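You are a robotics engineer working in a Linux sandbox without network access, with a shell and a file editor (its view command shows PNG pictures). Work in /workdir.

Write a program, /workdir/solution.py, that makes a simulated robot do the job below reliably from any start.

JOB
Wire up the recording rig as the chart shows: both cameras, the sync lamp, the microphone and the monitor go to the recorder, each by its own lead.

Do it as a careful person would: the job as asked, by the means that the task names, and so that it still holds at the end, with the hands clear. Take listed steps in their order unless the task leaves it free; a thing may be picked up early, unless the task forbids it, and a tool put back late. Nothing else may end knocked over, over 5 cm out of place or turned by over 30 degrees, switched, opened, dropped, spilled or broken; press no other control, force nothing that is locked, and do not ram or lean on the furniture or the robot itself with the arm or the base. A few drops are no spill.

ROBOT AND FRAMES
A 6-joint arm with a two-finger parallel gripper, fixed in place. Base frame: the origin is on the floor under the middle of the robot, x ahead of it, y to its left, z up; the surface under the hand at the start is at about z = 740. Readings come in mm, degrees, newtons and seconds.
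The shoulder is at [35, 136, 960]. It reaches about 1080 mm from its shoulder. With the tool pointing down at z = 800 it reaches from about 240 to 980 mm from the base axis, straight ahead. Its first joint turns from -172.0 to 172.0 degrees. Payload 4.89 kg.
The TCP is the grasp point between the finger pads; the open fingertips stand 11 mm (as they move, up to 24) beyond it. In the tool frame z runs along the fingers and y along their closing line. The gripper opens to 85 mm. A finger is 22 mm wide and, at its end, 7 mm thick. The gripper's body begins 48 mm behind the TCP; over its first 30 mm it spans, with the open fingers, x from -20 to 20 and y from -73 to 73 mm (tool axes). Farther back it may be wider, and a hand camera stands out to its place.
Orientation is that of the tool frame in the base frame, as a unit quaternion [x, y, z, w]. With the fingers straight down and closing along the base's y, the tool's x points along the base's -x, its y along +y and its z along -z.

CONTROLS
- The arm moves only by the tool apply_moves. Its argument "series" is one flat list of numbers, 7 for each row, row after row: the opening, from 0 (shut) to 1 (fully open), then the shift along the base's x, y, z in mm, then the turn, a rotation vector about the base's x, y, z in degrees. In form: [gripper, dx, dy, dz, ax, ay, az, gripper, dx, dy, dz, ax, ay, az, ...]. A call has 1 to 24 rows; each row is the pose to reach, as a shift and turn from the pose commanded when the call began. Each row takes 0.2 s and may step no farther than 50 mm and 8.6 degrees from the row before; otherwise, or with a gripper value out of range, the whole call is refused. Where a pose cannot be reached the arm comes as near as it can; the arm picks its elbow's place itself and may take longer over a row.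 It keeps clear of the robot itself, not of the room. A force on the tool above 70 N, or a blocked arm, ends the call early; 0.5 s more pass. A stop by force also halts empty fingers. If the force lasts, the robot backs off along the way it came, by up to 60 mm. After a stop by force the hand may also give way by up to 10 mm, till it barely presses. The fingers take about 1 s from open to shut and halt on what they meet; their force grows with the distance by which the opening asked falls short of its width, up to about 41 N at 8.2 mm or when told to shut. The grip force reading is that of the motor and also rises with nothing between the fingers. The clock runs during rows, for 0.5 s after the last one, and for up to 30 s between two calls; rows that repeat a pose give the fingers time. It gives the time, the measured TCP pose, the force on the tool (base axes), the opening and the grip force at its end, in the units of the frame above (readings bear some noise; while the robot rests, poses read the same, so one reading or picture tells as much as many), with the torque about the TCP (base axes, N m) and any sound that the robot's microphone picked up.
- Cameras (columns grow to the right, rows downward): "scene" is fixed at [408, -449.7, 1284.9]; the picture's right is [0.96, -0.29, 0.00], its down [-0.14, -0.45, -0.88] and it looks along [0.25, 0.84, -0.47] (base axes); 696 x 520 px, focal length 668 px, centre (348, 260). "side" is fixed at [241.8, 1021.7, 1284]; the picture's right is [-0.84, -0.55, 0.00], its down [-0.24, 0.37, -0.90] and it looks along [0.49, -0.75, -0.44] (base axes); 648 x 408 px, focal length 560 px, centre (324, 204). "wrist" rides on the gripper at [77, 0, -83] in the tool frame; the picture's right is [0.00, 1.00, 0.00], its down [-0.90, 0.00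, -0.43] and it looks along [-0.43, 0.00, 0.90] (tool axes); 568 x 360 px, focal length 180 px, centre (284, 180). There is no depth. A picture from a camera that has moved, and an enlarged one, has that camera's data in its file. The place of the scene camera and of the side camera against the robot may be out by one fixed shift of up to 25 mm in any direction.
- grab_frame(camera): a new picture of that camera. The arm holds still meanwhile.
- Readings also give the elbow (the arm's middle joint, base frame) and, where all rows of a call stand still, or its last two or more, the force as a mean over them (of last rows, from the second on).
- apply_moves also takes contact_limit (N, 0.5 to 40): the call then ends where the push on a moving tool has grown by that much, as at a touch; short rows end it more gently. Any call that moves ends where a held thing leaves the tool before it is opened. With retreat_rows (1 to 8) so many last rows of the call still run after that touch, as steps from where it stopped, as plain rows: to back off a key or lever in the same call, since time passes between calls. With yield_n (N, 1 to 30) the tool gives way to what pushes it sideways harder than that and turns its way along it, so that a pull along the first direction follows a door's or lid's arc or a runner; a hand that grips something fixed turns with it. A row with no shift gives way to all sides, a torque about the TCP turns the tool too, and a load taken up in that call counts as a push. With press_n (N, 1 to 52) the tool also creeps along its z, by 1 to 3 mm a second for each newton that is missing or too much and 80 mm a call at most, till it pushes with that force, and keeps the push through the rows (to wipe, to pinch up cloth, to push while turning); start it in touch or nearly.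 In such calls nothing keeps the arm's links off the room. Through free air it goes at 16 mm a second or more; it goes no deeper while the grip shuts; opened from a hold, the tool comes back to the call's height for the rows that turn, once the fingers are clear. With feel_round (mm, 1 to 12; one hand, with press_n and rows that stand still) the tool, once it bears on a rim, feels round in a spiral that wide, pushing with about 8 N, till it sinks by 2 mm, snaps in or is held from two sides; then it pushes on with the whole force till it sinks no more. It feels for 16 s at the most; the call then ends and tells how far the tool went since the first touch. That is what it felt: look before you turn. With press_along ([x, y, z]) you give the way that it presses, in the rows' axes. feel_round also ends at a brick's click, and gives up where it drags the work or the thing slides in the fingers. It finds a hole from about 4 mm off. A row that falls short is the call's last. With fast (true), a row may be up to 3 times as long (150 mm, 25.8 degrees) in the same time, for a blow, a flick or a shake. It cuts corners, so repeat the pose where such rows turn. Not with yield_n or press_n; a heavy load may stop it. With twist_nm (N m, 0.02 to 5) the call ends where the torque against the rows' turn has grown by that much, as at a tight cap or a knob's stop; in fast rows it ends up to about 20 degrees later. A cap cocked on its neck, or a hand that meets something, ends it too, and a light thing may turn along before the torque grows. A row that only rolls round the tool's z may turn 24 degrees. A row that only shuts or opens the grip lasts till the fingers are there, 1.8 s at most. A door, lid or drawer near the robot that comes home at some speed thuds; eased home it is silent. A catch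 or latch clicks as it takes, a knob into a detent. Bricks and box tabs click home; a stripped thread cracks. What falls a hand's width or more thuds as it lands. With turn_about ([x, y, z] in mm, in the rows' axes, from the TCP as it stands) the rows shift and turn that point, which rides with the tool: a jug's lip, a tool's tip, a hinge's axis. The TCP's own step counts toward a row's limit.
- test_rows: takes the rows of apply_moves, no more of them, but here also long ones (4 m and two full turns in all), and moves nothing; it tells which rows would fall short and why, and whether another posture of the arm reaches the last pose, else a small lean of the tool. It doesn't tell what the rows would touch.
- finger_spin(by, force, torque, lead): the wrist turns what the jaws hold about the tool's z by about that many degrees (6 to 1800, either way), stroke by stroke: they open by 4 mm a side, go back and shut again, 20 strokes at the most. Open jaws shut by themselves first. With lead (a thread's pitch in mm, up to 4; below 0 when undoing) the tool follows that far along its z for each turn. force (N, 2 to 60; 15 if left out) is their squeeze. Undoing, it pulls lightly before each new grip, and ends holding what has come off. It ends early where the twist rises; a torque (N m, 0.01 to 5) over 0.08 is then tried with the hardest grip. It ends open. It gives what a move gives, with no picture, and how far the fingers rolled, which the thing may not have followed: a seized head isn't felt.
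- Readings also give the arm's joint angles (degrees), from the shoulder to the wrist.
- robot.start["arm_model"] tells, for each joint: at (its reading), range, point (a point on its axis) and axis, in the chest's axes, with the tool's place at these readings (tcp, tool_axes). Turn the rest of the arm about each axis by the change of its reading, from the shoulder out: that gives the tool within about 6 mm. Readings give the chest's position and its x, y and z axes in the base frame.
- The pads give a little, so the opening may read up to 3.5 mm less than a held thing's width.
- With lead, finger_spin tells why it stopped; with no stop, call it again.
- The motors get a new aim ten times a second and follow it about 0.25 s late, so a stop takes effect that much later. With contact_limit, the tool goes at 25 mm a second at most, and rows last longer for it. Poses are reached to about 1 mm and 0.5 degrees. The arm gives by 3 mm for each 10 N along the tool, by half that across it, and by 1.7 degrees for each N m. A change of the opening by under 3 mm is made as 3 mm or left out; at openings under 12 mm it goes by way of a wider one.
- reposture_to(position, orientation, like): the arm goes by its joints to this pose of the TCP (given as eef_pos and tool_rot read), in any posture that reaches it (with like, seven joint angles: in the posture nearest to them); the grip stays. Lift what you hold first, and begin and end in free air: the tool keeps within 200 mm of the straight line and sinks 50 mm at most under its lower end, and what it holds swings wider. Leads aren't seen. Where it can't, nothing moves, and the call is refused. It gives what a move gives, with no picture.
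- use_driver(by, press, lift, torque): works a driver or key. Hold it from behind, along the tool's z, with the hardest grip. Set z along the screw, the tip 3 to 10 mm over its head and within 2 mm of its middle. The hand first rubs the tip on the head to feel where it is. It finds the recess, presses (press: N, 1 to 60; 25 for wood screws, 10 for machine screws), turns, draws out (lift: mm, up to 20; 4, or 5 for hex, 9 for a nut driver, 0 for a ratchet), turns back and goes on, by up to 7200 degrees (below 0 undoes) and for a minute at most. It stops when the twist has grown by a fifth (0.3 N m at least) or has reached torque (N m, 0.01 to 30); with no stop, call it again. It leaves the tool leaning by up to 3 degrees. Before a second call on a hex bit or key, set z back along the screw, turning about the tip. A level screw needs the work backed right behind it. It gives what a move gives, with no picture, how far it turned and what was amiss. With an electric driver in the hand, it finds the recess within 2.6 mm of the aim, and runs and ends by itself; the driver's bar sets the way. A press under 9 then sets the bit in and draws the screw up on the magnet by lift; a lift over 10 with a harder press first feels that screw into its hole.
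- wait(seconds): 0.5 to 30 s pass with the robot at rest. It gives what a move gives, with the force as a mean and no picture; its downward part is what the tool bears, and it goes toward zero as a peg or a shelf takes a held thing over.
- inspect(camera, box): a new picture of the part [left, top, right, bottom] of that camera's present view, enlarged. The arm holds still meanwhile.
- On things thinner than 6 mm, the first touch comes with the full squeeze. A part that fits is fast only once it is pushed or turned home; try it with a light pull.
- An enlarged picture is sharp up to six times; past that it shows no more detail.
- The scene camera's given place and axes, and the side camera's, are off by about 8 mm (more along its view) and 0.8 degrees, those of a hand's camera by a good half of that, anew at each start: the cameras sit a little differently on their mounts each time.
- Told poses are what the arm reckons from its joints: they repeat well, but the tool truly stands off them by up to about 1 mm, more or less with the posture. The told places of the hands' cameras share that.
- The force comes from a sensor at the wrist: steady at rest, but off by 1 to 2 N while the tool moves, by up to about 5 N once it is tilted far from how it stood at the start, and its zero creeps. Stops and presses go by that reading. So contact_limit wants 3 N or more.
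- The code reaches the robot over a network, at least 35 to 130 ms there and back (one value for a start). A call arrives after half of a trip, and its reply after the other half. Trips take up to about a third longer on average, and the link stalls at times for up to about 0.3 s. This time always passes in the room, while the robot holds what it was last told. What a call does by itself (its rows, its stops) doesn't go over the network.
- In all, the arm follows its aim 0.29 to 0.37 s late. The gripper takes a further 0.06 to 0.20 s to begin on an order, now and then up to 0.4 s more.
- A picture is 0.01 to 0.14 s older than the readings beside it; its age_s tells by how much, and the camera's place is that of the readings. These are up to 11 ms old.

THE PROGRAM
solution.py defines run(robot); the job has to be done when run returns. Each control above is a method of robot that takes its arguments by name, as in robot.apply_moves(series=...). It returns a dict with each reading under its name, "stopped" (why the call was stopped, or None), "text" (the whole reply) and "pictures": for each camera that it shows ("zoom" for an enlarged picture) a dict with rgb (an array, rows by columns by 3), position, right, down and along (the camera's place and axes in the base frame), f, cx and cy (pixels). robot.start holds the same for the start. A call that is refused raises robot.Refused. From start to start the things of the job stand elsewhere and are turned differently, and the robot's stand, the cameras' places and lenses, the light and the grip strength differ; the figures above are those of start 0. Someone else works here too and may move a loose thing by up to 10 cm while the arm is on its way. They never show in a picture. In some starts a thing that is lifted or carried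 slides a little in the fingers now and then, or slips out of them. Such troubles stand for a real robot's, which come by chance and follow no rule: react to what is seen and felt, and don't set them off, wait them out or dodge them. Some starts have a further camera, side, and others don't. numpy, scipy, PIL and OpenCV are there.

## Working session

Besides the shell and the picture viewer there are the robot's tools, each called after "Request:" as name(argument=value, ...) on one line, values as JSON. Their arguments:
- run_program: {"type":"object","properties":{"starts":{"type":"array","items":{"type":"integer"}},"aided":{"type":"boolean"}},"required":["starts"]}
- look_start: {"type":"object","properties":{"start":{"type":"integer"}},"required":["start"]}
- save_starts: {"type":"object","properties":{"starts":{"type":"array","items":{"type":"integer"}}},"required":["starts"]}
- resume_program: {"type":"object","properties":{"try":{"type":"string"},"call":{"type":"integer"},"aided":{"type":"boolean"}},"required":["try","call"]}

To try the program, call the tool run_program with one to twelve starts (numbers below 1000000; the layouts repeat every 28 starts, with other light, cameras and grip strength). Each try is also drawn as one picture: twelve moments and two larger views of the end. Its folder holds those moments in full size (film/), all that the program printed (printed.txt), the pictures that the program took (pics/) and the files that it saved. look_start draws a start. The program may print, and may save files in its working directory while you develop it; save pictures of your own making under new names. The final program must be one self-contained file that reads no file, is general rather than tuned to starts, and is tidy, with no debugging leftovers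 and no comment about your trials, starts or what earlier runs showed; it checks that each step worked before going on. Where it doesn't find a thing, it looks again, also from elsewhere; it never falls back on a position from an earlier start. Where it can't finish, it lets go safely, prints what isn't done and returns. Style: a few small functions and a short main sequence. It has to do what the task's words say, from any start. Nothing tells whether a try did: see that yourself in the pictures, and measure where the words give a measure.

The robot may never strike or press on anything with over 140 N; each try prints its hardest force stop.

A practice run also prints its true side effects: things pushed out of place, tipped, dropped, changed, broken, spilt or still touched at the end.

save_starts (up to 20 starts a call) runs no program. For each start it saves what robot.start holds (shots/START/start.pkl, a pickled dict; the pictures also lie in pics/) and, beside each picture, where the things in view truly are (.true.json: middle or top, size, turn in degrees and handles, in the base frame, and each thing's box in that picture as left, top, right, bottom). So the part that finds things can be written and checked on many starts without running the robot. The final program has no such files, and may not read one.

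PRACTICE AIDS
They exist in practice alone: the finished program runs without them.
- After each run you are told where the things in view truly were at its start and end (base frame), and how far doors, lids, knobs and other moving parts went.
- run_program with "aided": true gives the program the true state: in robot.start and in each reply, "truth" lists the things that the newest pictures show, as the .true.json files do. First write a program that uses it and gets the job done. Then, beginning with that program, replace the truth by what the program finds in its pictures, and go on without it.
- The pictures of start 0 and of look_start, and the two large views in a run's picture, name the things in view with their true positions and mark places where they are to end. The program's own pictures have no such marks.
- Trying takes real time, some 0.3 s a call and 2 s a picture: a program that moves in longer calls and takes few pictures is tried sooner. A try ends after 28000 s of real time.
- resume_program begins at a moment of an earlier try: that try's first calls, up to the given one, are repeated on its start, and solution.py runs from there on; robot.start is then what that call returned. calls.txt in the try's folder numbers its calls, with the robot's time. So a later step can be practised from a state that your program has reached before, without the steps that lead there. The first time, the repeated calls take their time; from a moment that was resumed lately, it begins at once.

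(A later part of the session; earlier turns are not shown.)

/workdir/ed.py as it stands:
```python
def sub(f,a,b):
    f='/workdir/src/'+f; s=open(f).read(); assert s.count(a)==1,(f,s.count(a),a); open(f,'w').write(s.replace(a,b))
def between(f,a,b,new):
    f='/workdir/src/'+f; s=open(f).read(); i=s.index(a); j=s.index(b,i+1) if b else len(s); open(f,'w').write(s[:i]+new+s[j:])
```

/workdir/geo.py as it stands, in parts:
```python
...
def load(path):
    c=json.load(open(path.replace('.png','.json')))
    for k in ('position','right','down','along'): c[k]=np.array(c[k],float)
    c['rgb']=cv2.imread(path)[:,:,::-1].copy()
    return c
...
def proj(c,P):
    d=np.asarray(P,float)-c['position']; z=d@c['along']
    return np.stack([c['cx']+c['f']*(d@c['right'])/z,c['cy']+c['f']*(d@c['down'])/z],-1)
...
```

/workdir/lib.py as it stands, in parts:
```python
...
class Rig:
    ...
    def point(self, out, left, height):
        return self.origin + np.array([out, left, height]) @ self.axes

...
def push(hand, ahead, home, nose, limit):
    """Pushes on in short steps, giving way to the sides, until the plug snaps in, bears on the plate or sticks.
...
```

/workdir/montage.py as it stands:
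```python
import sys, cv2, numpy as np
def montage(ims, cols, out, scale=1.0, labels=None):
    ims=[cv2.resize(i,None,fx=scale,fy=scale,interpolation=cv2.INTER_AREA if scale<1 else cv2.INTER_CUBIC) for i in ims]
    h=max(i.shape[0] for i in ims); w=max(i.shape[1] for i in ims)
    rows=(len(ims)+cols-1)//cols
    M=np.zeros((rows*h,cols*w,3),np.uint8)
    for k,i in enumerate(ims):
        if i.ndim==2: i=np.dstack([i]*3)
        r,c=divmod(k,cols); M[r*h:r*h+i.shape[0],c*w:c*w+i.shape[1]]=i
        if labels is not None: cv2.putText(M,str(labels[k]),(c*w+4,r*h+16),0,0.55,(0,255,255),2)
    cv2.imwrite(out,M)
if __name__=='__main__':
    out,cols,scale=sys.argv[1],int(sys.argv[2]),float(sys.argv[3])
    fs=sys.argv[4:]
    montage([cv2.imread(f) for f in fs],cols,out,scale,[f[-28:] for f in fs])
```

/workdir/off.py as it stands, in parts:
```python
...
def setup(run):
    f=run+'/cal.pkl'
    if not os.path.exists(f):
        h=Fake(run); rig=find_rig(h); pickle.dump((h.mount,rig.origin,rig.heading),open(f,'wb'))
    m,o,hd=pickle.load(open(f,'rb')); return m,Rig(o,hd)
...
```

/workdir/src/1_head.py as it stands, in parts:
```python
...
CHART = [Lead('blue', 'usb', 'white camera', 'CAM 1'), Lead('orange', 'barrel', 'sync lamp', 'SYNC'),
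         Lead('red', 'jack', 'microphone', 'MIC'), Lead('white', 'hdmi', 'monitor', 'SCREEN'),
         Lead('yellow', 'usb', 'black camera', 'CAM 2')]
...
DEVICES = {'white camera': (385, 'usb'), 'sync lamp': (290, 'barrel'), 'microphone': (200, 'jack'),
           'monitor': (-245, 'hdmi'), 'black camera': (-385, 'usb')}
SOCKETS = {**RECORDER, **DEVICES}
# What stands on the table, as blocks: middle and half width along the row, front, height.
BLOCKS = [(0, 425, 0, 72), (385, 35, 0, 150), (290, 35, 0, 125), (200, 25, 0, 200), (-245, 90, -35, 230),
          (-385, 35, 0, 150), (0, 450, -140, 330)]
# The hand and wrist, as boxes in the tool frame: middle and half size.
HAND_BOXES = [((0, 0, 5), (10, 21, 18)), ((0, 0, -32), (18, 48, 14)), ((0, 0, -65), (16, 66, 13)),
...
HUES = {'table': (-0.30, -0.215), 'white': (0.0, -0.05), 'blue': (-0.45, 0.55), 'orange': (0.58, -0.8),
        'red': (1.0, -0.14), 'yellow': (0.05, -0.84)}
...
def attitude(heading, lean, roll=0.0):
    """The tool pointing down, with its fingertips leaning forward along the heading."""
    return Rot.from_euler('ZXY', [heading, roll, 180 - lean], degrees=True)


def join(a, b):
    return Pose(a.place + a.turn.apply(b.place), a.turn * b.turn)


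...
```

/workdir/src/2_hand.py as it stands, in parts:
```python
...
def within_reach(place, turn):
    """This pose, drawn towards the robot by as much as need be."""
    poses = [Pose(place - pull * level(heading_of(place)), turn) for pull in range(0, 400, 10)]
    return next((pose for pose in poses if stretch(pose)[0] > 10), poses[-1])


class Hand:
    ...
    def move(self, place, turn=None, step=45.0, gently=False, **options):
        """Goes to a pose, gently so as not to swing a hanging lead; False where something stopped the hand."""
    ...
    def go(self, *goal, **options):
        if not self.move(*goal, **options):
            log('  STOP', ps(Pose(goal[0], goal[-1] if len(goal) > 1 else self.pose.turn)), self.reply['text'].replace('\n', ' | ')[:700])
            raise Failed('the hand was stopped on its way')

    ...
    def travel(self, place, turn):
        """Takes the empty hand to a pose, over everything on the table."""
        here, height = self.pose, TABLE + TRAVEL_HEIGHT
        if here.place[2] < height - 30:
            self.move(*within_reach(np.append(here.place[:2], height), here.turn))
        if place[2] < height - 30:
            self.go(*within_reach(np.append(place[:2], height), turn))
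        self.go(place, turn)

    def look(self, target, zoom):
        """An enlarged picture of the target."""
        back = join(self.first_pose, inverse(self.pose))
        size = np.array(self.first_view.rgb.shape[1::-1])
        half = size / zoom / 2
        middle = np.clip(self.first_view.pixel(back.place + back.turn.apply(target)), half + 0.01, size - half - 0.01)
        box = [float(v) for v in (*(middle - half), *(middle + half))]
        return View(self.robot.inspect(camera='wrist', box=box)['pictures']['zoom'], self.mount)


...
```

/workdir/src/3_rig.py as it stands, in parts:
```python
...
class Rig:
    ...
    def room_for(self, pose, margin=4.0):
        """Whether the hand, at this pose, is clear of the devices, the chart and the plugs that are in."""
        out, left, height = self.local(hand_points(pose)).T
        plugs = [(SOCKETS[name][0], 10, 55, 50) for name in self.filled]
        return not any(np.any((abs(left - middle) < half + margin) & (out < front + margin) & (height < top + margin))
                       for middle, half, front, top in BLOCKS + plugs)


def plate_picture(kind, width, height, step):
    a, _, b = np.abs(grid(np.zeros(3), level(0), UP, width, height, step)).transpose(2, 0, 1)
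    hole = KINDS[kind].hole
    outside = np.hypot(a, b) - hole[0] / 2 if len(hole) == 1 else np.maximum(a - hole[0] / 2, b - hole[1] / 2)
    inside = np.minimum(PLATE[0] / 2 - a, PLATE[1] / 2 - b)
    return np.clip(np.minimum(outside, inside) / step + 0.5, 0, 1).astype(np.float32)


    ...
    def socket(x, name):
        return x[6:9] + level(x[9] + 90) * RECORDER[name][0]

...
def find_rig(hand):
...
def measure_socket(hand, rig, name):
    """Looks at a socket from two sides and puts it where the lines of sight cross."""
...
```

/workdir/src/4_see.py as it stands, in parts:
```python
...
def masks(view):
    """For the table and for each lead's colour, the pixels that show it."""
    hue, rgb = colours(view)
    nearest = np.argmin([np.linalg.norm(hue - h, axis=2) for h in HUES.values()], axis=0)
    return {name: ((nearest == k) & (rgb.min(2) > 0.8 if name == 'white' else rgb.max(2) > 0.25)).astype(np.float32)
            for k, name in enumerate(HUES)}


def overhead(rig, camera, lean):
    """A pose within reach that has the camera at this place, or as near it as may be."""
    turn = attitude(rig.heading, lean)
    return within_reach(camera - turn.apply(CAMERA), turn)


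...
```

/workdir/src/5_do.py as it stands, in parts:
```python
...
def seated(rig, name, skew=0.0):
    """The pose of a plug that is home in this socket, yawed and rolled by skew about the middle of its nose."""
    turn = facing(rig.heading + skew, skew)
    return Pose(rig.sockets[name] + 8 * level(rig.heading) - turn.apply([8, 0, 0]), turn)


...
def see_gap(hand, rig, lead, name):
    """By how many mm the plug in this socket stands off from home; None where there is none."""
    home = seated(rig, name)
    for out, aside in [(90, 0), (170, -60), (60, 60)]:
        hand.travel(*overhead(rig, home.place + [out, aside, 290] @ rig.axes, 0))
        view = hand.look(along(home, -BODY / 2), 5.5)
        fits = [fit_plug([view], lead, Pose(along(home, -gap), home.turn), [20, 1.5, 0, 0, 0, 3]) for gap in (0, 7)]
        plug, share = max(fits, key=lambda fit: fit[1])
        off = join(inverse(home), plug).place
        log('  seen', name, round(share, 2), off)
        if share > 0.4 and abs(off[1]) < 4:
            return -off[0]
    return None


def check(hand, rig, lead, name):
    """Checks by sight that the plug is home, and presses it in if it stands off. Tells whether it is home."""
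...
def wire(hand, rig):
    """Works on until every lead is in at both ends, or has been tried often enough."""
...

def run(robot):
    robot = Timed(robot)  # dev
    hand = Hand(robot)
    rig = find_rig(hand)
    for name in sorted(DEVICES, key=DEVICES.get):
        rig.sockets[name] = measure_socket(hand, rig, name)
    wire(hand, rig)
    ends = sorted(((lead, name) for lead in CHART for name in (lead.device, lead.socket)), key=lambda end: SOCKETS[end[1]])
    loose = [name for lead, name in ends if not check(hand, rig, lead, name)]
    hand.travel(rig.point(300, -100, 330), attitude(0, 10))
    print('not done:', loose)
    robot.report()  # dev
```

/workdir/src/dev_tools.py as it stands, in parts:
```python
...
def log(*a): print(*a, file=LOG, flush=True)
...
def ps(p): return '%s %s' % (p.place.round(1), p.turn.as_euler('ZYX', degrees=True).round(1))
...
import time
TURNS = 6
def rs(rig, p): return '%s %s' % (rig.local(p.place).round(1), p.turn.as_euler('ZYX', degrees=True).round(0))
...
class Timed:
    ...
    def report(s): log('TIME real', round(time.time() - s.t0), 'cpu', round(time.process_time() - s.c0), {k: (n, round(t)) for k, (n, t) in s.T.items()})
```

View /workdir/v/a.png

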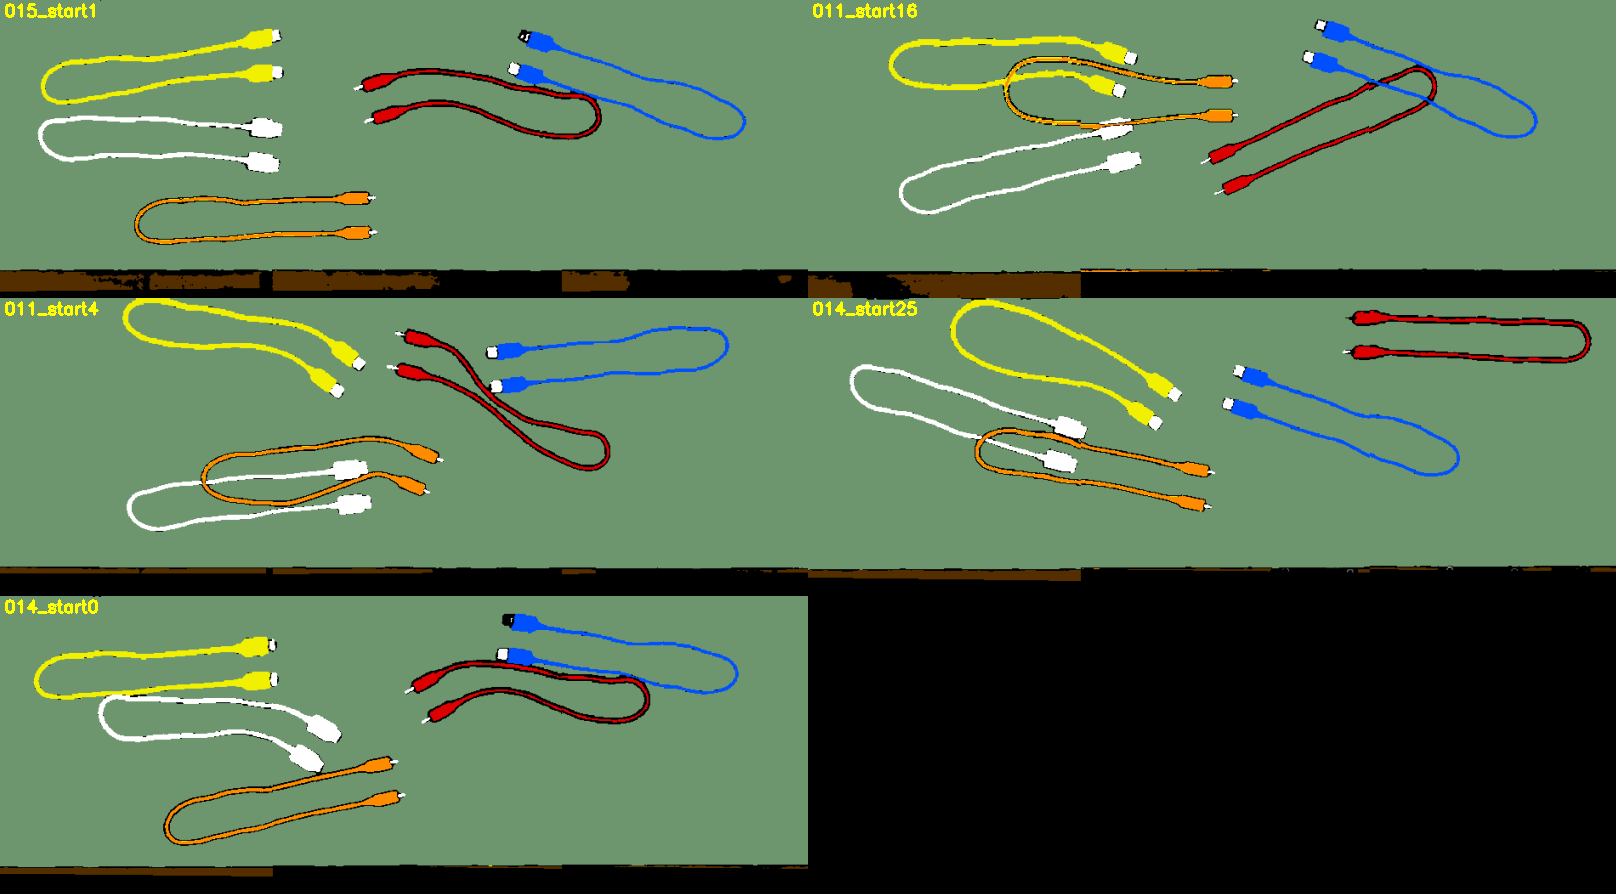

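```bash
cd /workdir && python3 - <<'E'
from off import *
m,rig=setup('runs/015_start1')
ims=[]
for cam in ('side','scene'):
    c=geo.load(f'shots/1/pics/000_{cam}.png'); im=c['rgb'][:,:,::-1].copy(); im=cv2.resize(im,None,fx=1.25,fy=1.25)
    for mid,half,front,top,back in [(0,300,-140,330,-340),(-385,35,0,150,-90),(-520,60,280,0,-330)]:
        P=[[ (o,l,h) for o,l in [(front,mid-half),(front,mid+half),(back,mid+half),(back,mid-half)]] for h in (0,top)]
        for ring in P:
            uv=(geo.proj(c,np.array([rig.point(*p) for p in ring]))*1.25).astype(np.int32); cv2.polylines(im,[uv],True,(255,0,255),1)
    ims.append(im)
montage(ims,2,'v/a.png',1)
E
```

```text
(no output)
```

View /workdir/v/a.png

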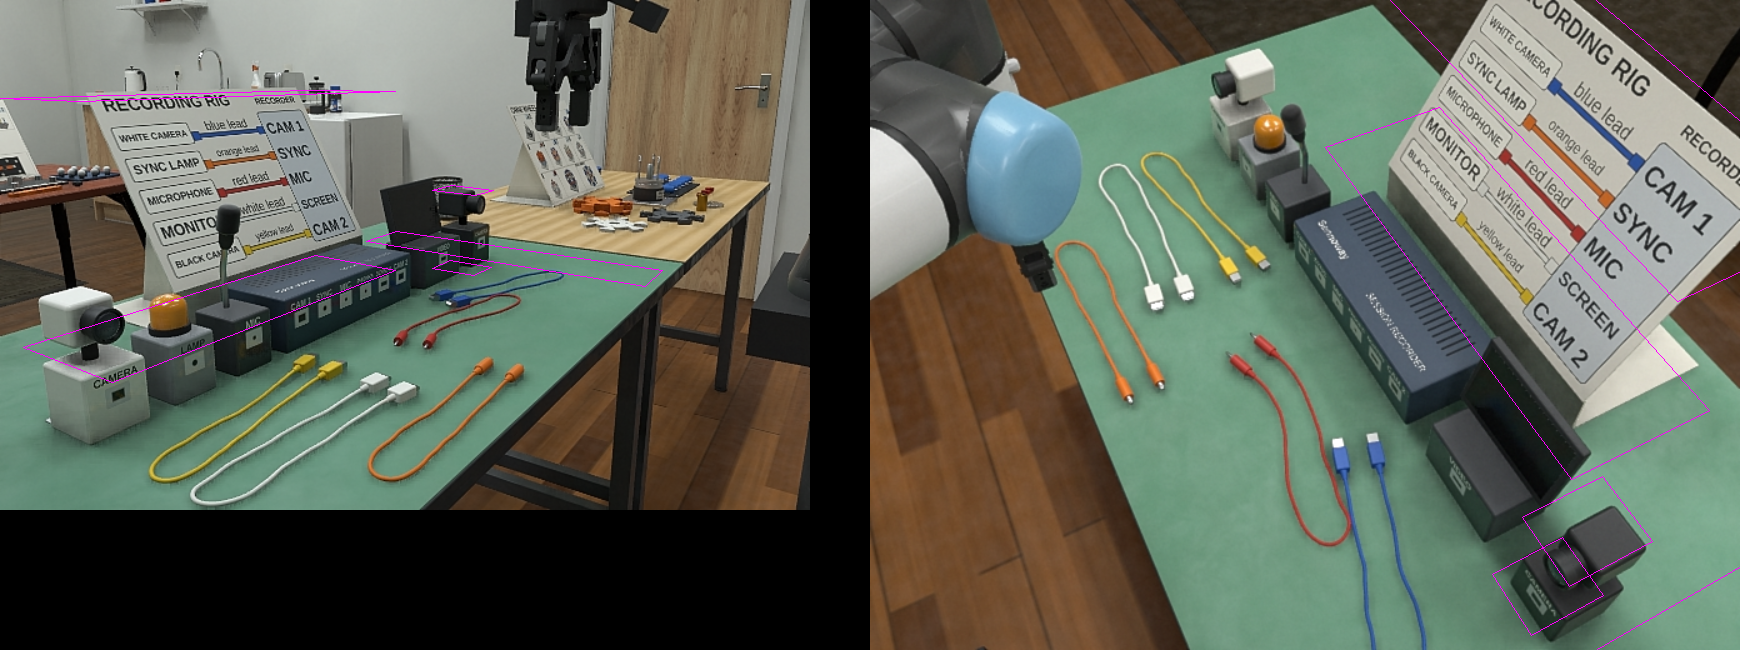

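```bash
cd /workdir && python3 - <<'E'
from ed import *
f='1_head.py'
between(f,'# What stands on the table','# The hand and wrist','''# What stands on the table, as blocks: middle and half width along the row, front, back, height.
BLOCKS = [(0, 420, 0, -120, 72), (385, 35, 0, -80, 150), (290, 35, 0, -80, 125), (200, 25, 0, -80, 200),
          (-245, 90, -35, -120, 230), (-385, 35, 0, -80, 150), (0, 270, -140, -370, 340)]
''')
f='3_rig.py'
between(f,'        plugs = [(SOCKETS','def plate_picture','''        plugs = [(SOCKETS[name][0], 10, 55, 0, 50) for name in self.filled]
        return not any(np.any((abs(left - middle) < half + margin) & (back < out) & (out < front + margin)
                              & (height < top + margin)) for middle, half, front, back, top in BLOCKS + plugs)


''')
f='4_see.py'
between(f,'    return {name: ((nearest == k)','def overhead','''    found = {name: ((nearest == k) & (rgb.min(2) > 0.8 if name == 'white' else rgb.max(2) > 0.25)).astype(np.float32)
             for k, name in enumerate(HUES)}
    found['yellow'] *= 1 - cv2.dilate(found['orange'], np.ones((3, 3)))  # orange fades into green by way of yellow
    return found


''')
f='2_hand.py'
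between(f,'        if place[2] < height - 30:','    def look(','''        above = within_reach(np.append(place[:2], max(place[2], height)), turn)
        if not self.move(*above):
            log('  REPOSTURE', ps(above), self.reply['text'].replace('\\n', ' | ')[:700])
            self.reply = self.robot.reposture_to(position=above.place.tolist(), orientation=turn.as_quat().tolist(),
                                                 like=self.robot.start['joint angles'])
        if np.linalg.norm(above.place - place) > 1:
            self.go(place, turn)

''')
f='5_do.py'
between(f,'def run(',None,'''def check_all(hand, rig):
    """Looks at every socket. Gives those that don't hold their plug."""
    ends = sorted(((lead, name) for lead in CHART for name in (lead.device, lead.socket)), key=lambda end: -SOCKETS[end[1]][0])
    return [name for lead, name in ends if not check(hand, rig, lead, name)]


def run(robot):
    robot = Timed(robot)  # dev
    hand, loose = Hand(robot), 'all'
    try:
        rig = find_rig(hand)
        for name in sorted(DEVICES, key=DEVICES.get):
            rig.sockets[name] = measure_socket(hand, rig, name)
        wire(hand, rig)
        loose = check_all(hand, rig)
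        hand.travel(rig.point(300, -100, 330), attitude(0, 10))
    except (Failed, robot.Refused) as trouble:
        print('stopped:', trouble)
    print('not done:', loose)
    robot.report()  # dev
''')
sub(f,'''    home = seated(rig, name)
    for out''','''    home, hand.opening = seated(rig, name), 85
    for out''')
E
sed -i 's/^TURNS = 6/TURNS = 5/' src/dev_tools.py; sh mk.sh none
```

```text
(no output)
```

Request:
run_program(starts=[1,16,25,22,14,12], aided=true)

```text
start 1: the program ran to its end; ended at 1278 s after 744 calls; force stops 0; side effects: none; picture: runs/016_start1/film.png
truly, at the start (base frame, mm): blue lead middle [536.0, 24.0, 743.0]; blue plug middle [562.0, 170.0, 746.0], turned -18.0 degrees; blue plug middle [600.0, 158.0, 746.0], turned -18.0 degrees; orange lead middle [392.0, 516.0, 743.0]; orange plug middle [377.0, 370.0, 746.0], turned -178.0 degrees; orange plug middle [417.0, 372.0, 746.0], turned -178.0 degrees; red lead middle [531.0, 202.0, 743.0]; red plug middle [514.0, 339.0, 746.0], turned 18.0 degrees; red plug middle [552.0, 351.0, 746.0], turned 18.0 degrees; white lead middle [488.0, 629.0, 743.0]; white plug middle [459.0, 486.0, 746.0], turned 172.0 degrees; white plug middle [499.0, 483.0, 746.0], turned 175.0 degrees; yellow lead middle [565.0, 628.0, 743.0]; yellow plug middle [563.0, 482.0, 746.0], turned -178.0 degrees; yellow plug middle [603.0, 483.0, 746.0], turned -170.0 degrees
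truly, at the end (base frame, mm): blue lead middle [704.0, -133.0, 776.0]; blue plug middle [916.0, -157.0, 748.0], turned -77.0 degrees; blue plug middle [640.0, -268.0, 746.0], turned -151.0 degrees; orange lead middle [502.0, 502.0, 756.0]; orange plug middle [635.0, 389.0, 782.0], turned -90.0 degrees; orange plug middle [636.0, 610.0, 782.0], turned -90.0 degrees; red lead middle [512.0, 449.0, 758.0]; red plug middle [638.0, 343.0, 782.0], turned -90.0 degrees; red plug middle [638.0, 520.0, 782.0], turned -90.0 degrees; white lead middle [447.0, 178.0, 744.0]; white plug middle [464.0, -9.0, 746.0], turned -162.0 degrees; white plug middle [626.0, 258.0, 747.0], turned -62.0 degrees; yellow lead middle [568.0, 58.0, 755.0]; yellow plug middle [637.0, 205.0, 782.0], turned -90.0 degrees; yellow plug middle [484.0, 71.0, 750.0], turned -8.0 degrees
not done: ['white camera', 'CAM 1', 'SCREEN', 'monitor', 'black camera']

start 16: the program ran to its end; ended at 1491 s after 882 calls; force stops 0; side effects: none; picture: runs/016_start16/film.png
truly, at the start (base frame, mm): blue lead middle [543.0, 191.0, 744.0]; blue plug middle [576.0, 336.0, 747.0], turned -19.0 degrees; blue plug middle [612.0, 322.0, 746.0], turned -19.0 degrees; orange lead middle [538.0, 600.0, 746.0]; orange plug middle [514.0, 456.0, 746.0], turned -179.0 degrees; orange plug middle [554.0, 457.0, 746.0], turned -179.0 degrees; red lead middle [510.0, 313.0, 743.0]; red plug middle [432.0, 439.0, 746.0], turned 24.0 degrees; red plug middle [468.0, 456.0, 746.0], turned 24.0 degrees; white lead middle [445.0, 718.0, 743.0]; white plug middle [459.0, 572.0, 746.0], turned -167.0 degrees; white plug middle [498.0, 581.0, 746.0], turned -167.0 degrees; yellow lead middle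 [579.0, 728.0, 743.0]; yellow plug middle [548.0, 591.0, 746.0], turned 160.0 degrees; yellow plug middle [586.0, 577.0, 746.0], turned 160.0 degrees
truly, at the end (base frame, mm): blue lead middle [481.0, 683.0, 752.0]; blue plug middle [625.0, 846.0, 747.0], turned -61.0 degrees; blue plug middle [514.0, 462.0, 752.0], turned -169.0 degrees; orange lead middle [519.0, 614.0, 766.0]; orange plug middle [635.0, 760.0, 782.0], turned -90.0 degrees; orange plug middle [636.0, 539.0, 782.0], turned 92.0 degrees; red lead middle [497.0, 586.0, 761.0]; red plug middle [637.0, 670.0, 782.0], turned -90.0 degrees; red plug middle [638.0, 493.0, 782.0], turned -90.0 degrees; white lead middle [538.0, 312.0, 761.0]; white plug middle [635.0, 401.0, 782.0], turned -89.0 degrees; white plug middle [635.0, 225.0, 782.0], turned 90.0 degrees; yellow lead middle [508.0, 222.0, 761.0]; yellow plug middle [637.0, 85.0, 782.0], turned -91.0 degrees; yellow plug middle [637.0, 355.0, 781.0], turned -90.0 degrees
not done: ['white camera', 'CAM 1']

start 25: the program ran to its end; ended at 1473 s after 818 calls; force stops 0; side effects: none; picture: runs/016_start25/film.png
truly, at the start (base frame, mm): blue lead middle [591.0, 184.0, 743.0]; blue plug middle [619.0, 330.0, 746.0], turned -19.0 degrees; blue plug middle [657.0, 317.0, 746.0], turned -19.0 degrees; orange lead middle [557.0, 529.0, 743.0]; orange plug middle [509.0, 389.0, 746.0], turned 169.0 degrees; orange plug middle [549.0, 384.0, 746.0], turned 168.0 degrees; red lead middle [702.0, 38.0, 743.0]; red plug middle [686.0, 186.0, 746.0], turned -2.0 degrees; red plug middle [726.0, 185.0, 746.0], turned -2.0 degrees; white lead middle [623.0, 681.0, 743.0]; white plug middle [559.0, 549.0, 746.0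], turned 164.0 degrees; white plug middle [598.0, 536.0, 746.0], turned 162.0 degrees; yellow lead middle [691.0, 566.0, 743.0]; yellow plug middle [613.0, 446.0, 746.0], turned 146.0 degrees; yellow plug middle [646.0, 424.0, 746.0], turned 146.0 degrees
truly, at the end (base frame, mm): blue lead middle [610.0, 624.0, 755.0]; blue plug middle [737.0, 755.0, 782.0], turned -89.0 degrees; blue plug middle [737.0, 485.0, 782.0], turned -90.0 degrees; orange lead middle [620.0, 557.0, 756.0]; orange plug middle [735.0, 660.0, 783.0], turned -91.0 degrees; orange plug middle [735.0, 439.0, 783.0], turned -90.0 degrees; red lead middle [599.0, 494.0, 763.0]; red plug middle [737.0, 393.0, 782.0], turned 90.0 degrees; red plug middle [738.0, 570.0, 782.0], turned 90.0 degrees; white lead middle [597.0, 206.0, 759.0]; white plug middle [735.0, 125.0, 782.0], turned -89.0 degrees; white plug middle [735.0, 301.0, 782.0], turned -89.0 degrees; yellow lead middle [583.0, 175.0, 752.0]; yellow plug middle [737.0, 255.0, 782.0], turned 91.0 degrees; yellow plug middle [573.0, -18.0, 749.0], turned 157.0 degrees
not done: ['black camera']

start 22: the program ran to its end; ended at 953 s after 568 calls; force stops 0; side effects: rr red lead a on the floor; rr red lead b on the floor; picture: runs/016_start22/film.png
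truly, at the start (base frame, mm): blue lead middle [732.0, -25.0, 743.0]; blue plug middle [736.0, 124.0, 746.0], turned -9.0 degrees; blue plug middle [776.0, 117.0, 746.0], turned -9.0 degrees; orange lead middle [566.0, 436.0, 743.0]; orange plug middle [563.0, 291.0, 746.0], turned -177.0 degrees; orange plug middle [603.0, 293.0, 746.0], turned -177.0 degrees; red lead middle [688.0, 154.0, 743.0]; red plug middle [690.0, 303.0, 746.0], turned -9.0 degrees; red plug middle [729.0, 297.0, 746.0], turned -9.0 degrees; white lead middle [625.0, 555.0, 743.0]; white plug middle [602.0, 410.0, 746.0], turned 179.0 degrees; white plug middle [642.0, 410.0, 746.0], turned 179.0 degrees; yellow lead middle [719.0, 523.0, 743.0]; yellow plug middle [709.0, 375.0, 746.0], turned -176.0 degrees; yellow plug middle [749.0, 378.0, 746.0], turned -176.0 degrees
truly, at the end (base frame, mm): blue lead middle [675.0, 566.0, 775.0]; blue plug middle [787.0, 435.0, 782.0], turned 90.0 degrees; blue plug middle [787.0, 705.0, 782.0], turned -90.0 degrees; orange lead middle [658.0, 499.0, 770.0]; orange plug middle [786.0, 610.0, 782.0], turned -90.0 degrees; orange plug middle [785.0, 389.0, 782.0], turned 89.0 degrees; red lead middle [1180.0, -300.0, 6.0]; red plug middle [1114.0, -297.0, 7.0], turned -42.0 degrees; red plug middle [997.0, -340.0, 7.0], turned -64.0 degrees; white lead middle [647.0, 164.0, 758.0]; white plug middle [784.0, 75.0, 782.0], turned -89.0 degrees; white plug middle [784.0, 251.0, 782.0], turned -89.0 degrees; yellow lead middle [669.0, 65.0, 772.0]; yellow plug middle [786.0, 205.0, 782.0], turned -89.0 degrees; yellow plug middle [787.0, -65.0, 782.0], turned 91.0 degrees
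not done: ['microphone', 'MIC']

start 14: the program ran to its end; ended at 1181 s after 706 calls; force stops 0; side effects: none; picture: runs/016_start14/film.png
truly, at the start (base frame, mm): blue lead middle [655.0, 63.0, 744.0]; blue plug middle [604.0, 196.0, 746.0], turned 23.0 degrees; blue plug middle [641.0, 212.0, 746.0], turned 23.0 degrees; orange lead middle [608.0, 517.0, 747.0]; orange plug middle [525.0, 397.0, 746.0], turned 155.0 degrees; orange plug middle [561.0, 380.0, 746.0], turned 155.0 degrees; red lead middle [615.0, 112.0, 743.0]; red plug middle [518.0, 225.0, 746.0], turned 33.0 degrees; red plug middle [552.0, 247.0, 746.0], turned 33.0 degrees; white lead middle [459.0, 676.0, 743.0]; white plug middle [513.0, 539.0, 746.0], turned -151.0 degrees; white plug middle [548.0, 559.0, 746.0], turned -151.0 degrees; yellow lead middle [605.0, 673.0, 743.0]; yellow plug middle [617.0, 525.0, 746.0], turned -168.0 degrees; yellow plug middle [656.0, 533.0, 746.0], turned -168.0 degrees
truly, at the end (base frame, mm): blue lead middle [572.0, 706.0, 752.0]; blue plug middle [513.0, 558.0, 755.0], turned -66.0 degrees; blue plug middle [679.0, 761.0, 765.0], turned 57.0 degrees; orange lead middle [552.0, 553.0, 755.0]; orange plug middle [686.0, 439.0, 782.0], turned -90.0 degrees; orange plug middle [685.0, 660.0, 782.0], turned -90.0 degrees; red lead middle [548.0, 488.0, 756.0]; red plug middle [687.0, 570.0, 782.0], turned -90.0 degrees; red plug middle [687.0, 393.0, 782.0], turned -90.0 degrees; white lead middle [593.0, 222.0, 761.0]; white plug middle [685.0, 301.0, 782.0], turned -90.0 degrees; white plug middle [684.0, 125.0, 782.0], turned 90.0 degrees; yellow lead middle [587.0, 107.0, 757.0]; yellow plug middle [686.0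, 255.0, 782.0], turned -90.0 degrees; yellow plug middle [687.0, -15.0, 782.0], turned -90.0 degrees
not done: ['white camera', 'CAM 1']

start 12: the program ran to its end; ended at 1271 s after 702 calls; force stops 0; side effects: none; picture: runs/016_start12/film.png
truly, at the start (base frame, mm): blue lead middle [698.0, 10.0, 743.0]; blue plug middle [684.0, 158.0, 746.0], turned -2.0 degrees; blue plug middle [724.0, 156.0, 746.0], turned -2.0 degrees; orange lead middle [441.0, 491.0, 737.0]; orange plug middle [470.0, 348.0, 746.0], turned -160.0 degrees; orange plug middle [507.0, 362.0, 746.0], turned -160.0 degrees; red lead middle [622.0, 194.0, 743.0]; red plug middle [588.0, 339.0, 746.0], turned 5.0 degrees; red plug middle [628.0, 343.0, 746.0], turned 5.0 degrees; white lead middle [622.0, 615.0, 743.0]; white plug middle [557.0, 484.0, 746.0], turned 162.0 degrees; white plug middle [595.0, 471.0, 746.0], turned 162.0 degrees; yellow lead middle [721.0, 585.0, 771.0]; yellow plug middle [654.0, 470.0, 746.0], turned 157.0 degrees; yellow plug middle [691.0, 454.0, 746.0], turned 157.0 degrees
truly, at the end (base frame, mm): blue lead middle [651.0, 550.0, 756.0]; blue plug middle [535.0, 415.0, 748.0], turned 74.0 degrees; blue plug middle [737.0, 705.0, 782.0], turned -90.0 degrees; orange lead middle [621.0, 496.0, 754.0]; orange plug middle [735.0, 610.0, 782.0], turned -90.0 degrees; orange plug middle [735.0, 389.0, 781.0], turned -89.0 degrees; red lead middle [584.0, 400.0, 752.0]; red plug middle [471.0, 183.0, 747.0], turned 162.0 degrees; red plug middle [738.0, 520.0, 782.0], turned -90.0 degrees; white lead middle [636.0, 167.0, 769.0]; white plug middle [735.0, 251.0, 783.0], turned -90.0 degrees; white plug middle [734.0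, 75.0, 782.0], turned 90.0 degrees; yellow lead middle [632.0, 34.0, 757.0]; yellow plug middle [737.0, 205.0, 782.0], turned -91.0 degrees; yellow plug middle [594.0, -187.0, 749.0], turned -149.0 degrees
not done: ['CAM 1', 'MIC', 'black camera']
```

```bash
cd /workdir; cat > lg.py <<'E'
import sys,re
run=sys.argv[1]; a=int(sys.argv[2]) if len(sys.argv)>2 else 0; b=int(sys.argv[3]) if len(sys.argv)>3 else 9999
out=[]
for l in open(f'runs/{run}/log.txt'):
    l=re.sub(r' +',' ',l.rstrip()).replace('[ ','[').replace(' ]',']').replace('-0.','0.').replace('. ',' ').replace('.]',']')
    k=l.split()[0] if l.split() else ''
    if k=='peek':
        m=re.findall(r'array\(\[([^\]]*)\]\), (\d+), ([-\d.]+)',l); m=[x for x in m if float(x[0].split(',')[2])<-100]
        l=' hang '+(m[0][0].replace('.','').replace(',','') if m else '?')
    if k=='push' and l.endswith('S') : l=' push..'+' '.join(l.split()[-2:])
    if k=='STOP' or k=='REPOSTURE': l=l[:60]+' '+' '.join(p for p in l.split('|')[1:] if not re.match(r' (tool_rot|torque|mean force|grip_w|grasp_f|elbow|chest|truth|joint a)',p))[:260]
    if k=='feel': l=l[:40]
    if k=='free': l=l.replace("'","")
    if k in('refit','grip','hang','peek','draped','held','push') and out: out[-1]+=' |'+l
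    else: out.append(l)
for o in out[a:b]: print(o)
E
python3 lg.py 016_start1
```

```text
 free [blue, red, white, yellow] {w/o: 6}
red PARK ['microphone', 'MIC'] t 48.1 map00
 look 0.82 [100.9 41.8 6.5] [108 0 0] | refit 0.69 [101 41.8 6.7] [108 0 0] | grip 0.1 12.9 27.7 | hang 54 0 -530 | hang 55 -1 -530 | draped at [240 -560 0] [37.2 -559.7 437.7]
 free [blue, orange, white, yellow] {w/o: 2}
blue PARK ['white camera', 'CAM 1'] t 111.3 map01
 look 0.84 [83.2 -138 6.5] [72 0 0] | refit 0.68 [83.6 -138 6.8] [72 0 0] | grip 0.4 16.0 27.6 | hang -140 57 -488 | hang -114 48 -502 | draped at [240 -475 0] [37.2 -474.9 436.8]
 free [orange, white, yellow] {}
yellow ['black camera', 'CAM 2'] t 167.1 map02
 look 0.83 [86 149.6 6.5] [-88 0 0] | refit 0.66 [85.7 149.4 6.5] [-88 -1 0] | grip 0.0 16.0 27.7 | hang 6 43 -523 | hang 6 41 -523 | draped at [190 -425 0] [190.4 -222.7 437.3] | held 0.57 [0.6 0.1 1.1] [0 -4.8 0] 16.0 | push..4.2:15(2) 0.3:9(1)S
yellow ['black camera'] t 257.8 map03
 look 0.84 [175.1 -426.9 6.5] [-83 0 0]
 look 0.25 [120.8 -187.6 8] [12 0 90]
 look 0.32 [125.3 -190.3 8] [-106 0 90]
 cord at [181.8 -242.2 5] 77 | hang ? | hang ? | draped at [166 -375 0] [166.2 -298.9 106.9]
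yellow ['black camera'] t 326.7 map04
 look 0.74 [204 -427.4 6.5] [-134 0 0] | refit 0.41 [204.6 -427.9 10.3] [-134 -2 0] | grip 0.1 12.9 27.7
 FAILED there is no room to turn the plug over None [188.3 -410.1 30]
yellow ['black camera'] t 365.2 map05
 look 0.34 [168 -217 8] [2 0 90]
 look 0.31 [47.3 -119.3 8] [18 0 90]
 cord at [156.4 -363.1 5] 91 | hang ? | hang ? | draped at [170 -385 0] [170 -309.2 107.7]
yellow ['black camera'] t 434.6 map06
 look 0.75 [153.4 -204.7 6.5] [55 0 0]
 look 0.28 [53.3 -309.4 8] [-78 0 90]
 look 0.28 [78.5 -142.3 8] [58 0 90]
 cord at [181.6 -240.8 5] 51 | hang ? | hang ? | draped at [170 -385 0] [170.2 -310.5 107.4]
 free [orange, white] {}
white ['monitor', 'SCREEN'] t 502.6 map07
 look 0.82 [151.9 148.5 6.5] [-95 0 0] | refit 0.78 [151.8 148.4 6.6] [-95 0 0] | grip 0.1 20.1 28.6 | hang -6 -20 -526 | hang -6 -20 -526 | draped at [190 -379 0] [190.6 -176.6 437.6] | held 0.65 [0 0 0.6] [0.7 -4.3 0] 20.1 | push..3.9:14(2) 1.0:8(0)S
white ['monitor'] t 589.2 map08
 look 0.83 [177.6 -347.2 6.5] [-57 0 0]
 look 0.31 [176.5 -356.3 10] [-76 0 90]
 cord at [225.4 -76.8 5] -178
 STOP [404.8 243.3 914.4] [-177.4 0 180] t: 613.9 | eef_pos:  eef_pos: [419.1, 243.7, 828.3]   force: [4.7, 0.0, 0.6]   joints allow a turn about the tool's z of: [160.0, -180.0]   stopped in row 2: the force on the tool changed by as much as was asked; the commanded pose now lies on the row's line, as far along as the 
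 FAILED the hand was stopped on its way stopped in row 2: the force on the tool changed by as much as was asked; the commanded pose now lies on the row's line, as far along as the tool got [231.2 -76.5 88.3]
white ['monitor'] t 632.3 map09
 look 0.84 [179.6 -348.2 6.5] [-72 0 0]
 look 0.31 [175.2 -354.8 10] [-53 0 90]
 cord at [202.6 -71.4 5] 176
 STOP [427.9 249 914.4] [175.9 0 -179.9] t: 656.9 | eef_pos:  eef_pos: [442.1, 249.2, 830.4]   force: [3.7, 0.0, 0.6]   joints allow a turn about the tool's z of: [150.0, -190.0]   stopped in row 2: the force on the tool changed by as much as was asked; the commanded pose now lies on the row's line, as far along as the 
 FAILED the hand was stopped on its way stopped in row 2: the force on the tool changed by as much as was asked; the commanded pose now lies on the row's line, as far along as the tool got [208.2 -71 90.4]
white ['monitor'] t 674.9 map10
 look 0.84 [179.4 -347.9 6.5] [-72 0 0]
 look 0.26 [175.5 -355 10] [-54 0 90]
 cord at [207.4 -70.8 5] 173
 STOP [422.2 249.4 914.4] [173.1 0.1 -179.9] t: 699.3 | eef_  eef_pos: [437.3, 250.1, 829.1]   force: [3.3, 0.1, 0.8]   joints allow a turn about the tool's z of: [150.0, -190.0]   stopped in row 2: the force on the tool changed by as much as was asked; the commanded pose now lies on the row's line, as far along as the 
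 FAILED the hand was stopped on its way stopped in row 2: the force on the tool changed by as much as was asked; the commanded pose now lies on the row's line, as far along as the tool got [213 -70.1 89.1]
white ['monitor'] t 717.1 map11
 look 0.83 [180.8 -342.8 6.5] [-72 0 0]
 look 0.29 [176.1 -349.6 10] [-53 0 90]
 cord at [204.6 -67.8 5] 173
 STOP [425 252.7 914.3] [172.7 0 179.9] t: 741.3 | eef_pos:   eef_pos: [439.1, 252.7, 825.9]   force: [0.1, 0.2, 0.0]   joints allow a turn about the tool's z of: [150.0, -190.0]   heard: pop   stopped in row 2: the force on the tool changed by as much as was asked; the commanded pose now lies on the row's line, as far 
 FAILED the hand was stopped on its way stopped in row 2: the force on the tool changed by as much as was asked; the commanded pose now lies on the row's line, as far along as the tool got [211.2 -67.5 85.9]
 free [orange] {}
orange ['sync lamp', 'SYNC'] t 759.2 map12
 look 0.81 [232.1 37.2 6.5] [-88 0 0] | refit 0.71 [231.9 37.1 6.3] [-88 -1 0] | grip 0.6 12.9 27.8 | hang -22 -51 -524 | hang -33 -55 -523 | draped at [190 -20 0] [190.1 182.8 437.8] | held 0.55 [0.1 0.1 0.2] [0 -1.1 0] 12.9 | push..3.9:15(2) 0.0:9(0)S
orange ['SYNC'] t 847.5 map13
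 look 0.82 [156.8 -84.5 6.5] [-77 0 0] | refit 0.71 [156.5 -84.6 6.3] [-78 -2 0] | grip 0.1 12.9 27.5 | held 0.55 [0.2 0.3 0.4] [0.2 -1.4 0] 12.9 | push..3.7:13(2) 0.4:10(1)S
 free [] {}
blue ['white camera', 'CAM 1'] t 917.9 map14
 look 0.42 [-281.7 -484.6 6.5] [2 0 0]
 look 0.83 [13.2 -600.1 6.5] [-72 0 0] | refit 0.64 [12.5 -600.3 6.2] [-71 0 0]
 FAILED something lies under the fingers stopped in row 3: the force on the tool changed by as much as was asked; the commanded pose now lies on the row's line, as far along as the tool got [19.3 -577.9 29.8]
 free [] {}
blue ['white camera', 'CAM 1'] t 953.7 map15
 look 0.61 [-280.9 -486.1 8] [-1 0 90] | refit 0.64 [-281 -486.8 7.8] [-2 0 90] | grip 0.5 12.9 27.9
 FAILED the plug lay on its side None [-232.8 -535.4 76]
 free [] {}
blue ['white camera', 'CAM 1'] t 999.1 map16
 look 0.8 [-281 -484.8 8] [-1 0 90] | refit 0.63 [-281.2 -484.8 8.1] [-1 0 90] | grip 0.0 13.3 27.6
 FAILED the plug lay on its side None [-234 -535.1 76.3]
 free [] {}
blue ['white camera', 'CAM 1'] t 1040.5 map17
 look 0.82 [-279.1 -480.6 8] [1 0 90] | refit 0.64 [-279.3 -480.6 7.9] [1 0 90] | grip 0.1 12.9 28.0
 FAILED the plug lay on its side None [-234 -532 76]
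 free [] {}
red ['microphone', 'MIC'] t 1080.8 map18
 look 0.82 [-285.3 -559.2 6.5] [3 0 0] | refit 0.7 [-285.4 -558.8 6.2] [3 0 0] | grip 0.6 12.9 27.2 | hang -11 -60 -531 | hang -4 -55 -532 | draped at [203 -145 0] [203.8 57.5 436.8] | held 0.59 [0.3 0.3 0.5] [0.9 -2.2 0] 12.9 | push..2.3:15(1) -1.5:10(0)S
red ['MIC'] t 1170.5 map19
 look 0.82 [189.7 -123.7 6.5] [-44 0 0] | refit 0.68 [189.4 -123.8 6.3] [-44 0 0] | grip 0.2 12.9 27.7 | held 0.57 [0.5 0.3 0.1] [0 0.5 0] 12.9 | push..2.7:15(1) -1.3:8(1)S
 seen white camera 0.0 [0 0 0]
 seen white camera 0.0 [0 0 0]
 seen white camera 0.0 [0 0 0]
 seen sync lamp 0.83 [0.2 0.3 0]
 seen microphone 0.82 [0.4 0.3 0]
 seen CAM 1 0.0 [0 0 0]
 seen CAM 1 0.0 [0 0 0]
 seen CAM 1 0.0 [0 0 0]
 seen SYNC 0.82 [0.8 0 0]
 seen MIC 0.83 [0.2 0 0]
 seen SCREEN 0.51 [-16.3 12.2 0]
 seen SCREEN 0.17 [3.4 0.2 0]
 seen SCREEN 0.12 [2 0.1 0]
 seen CAM 2 0.79 [0.5 0 0]
 seen monitor 0.09 [2.5 2.6 0]
 seen monitor 0.14 [3.9 -3.3 0]
 seen monitor 0.08 [4.9 -1.1 0]
 seen black camera 0.0 [0 0 0]
 seen black camera 0.0 [0 0 0]
 seen black camera 0.0 [0 0 0]
TIME real 1304 cpu 56 {'apply_moves': (579, 1116), 'inspect': (147, 112), 'grab_frame': (18, 19)}
```

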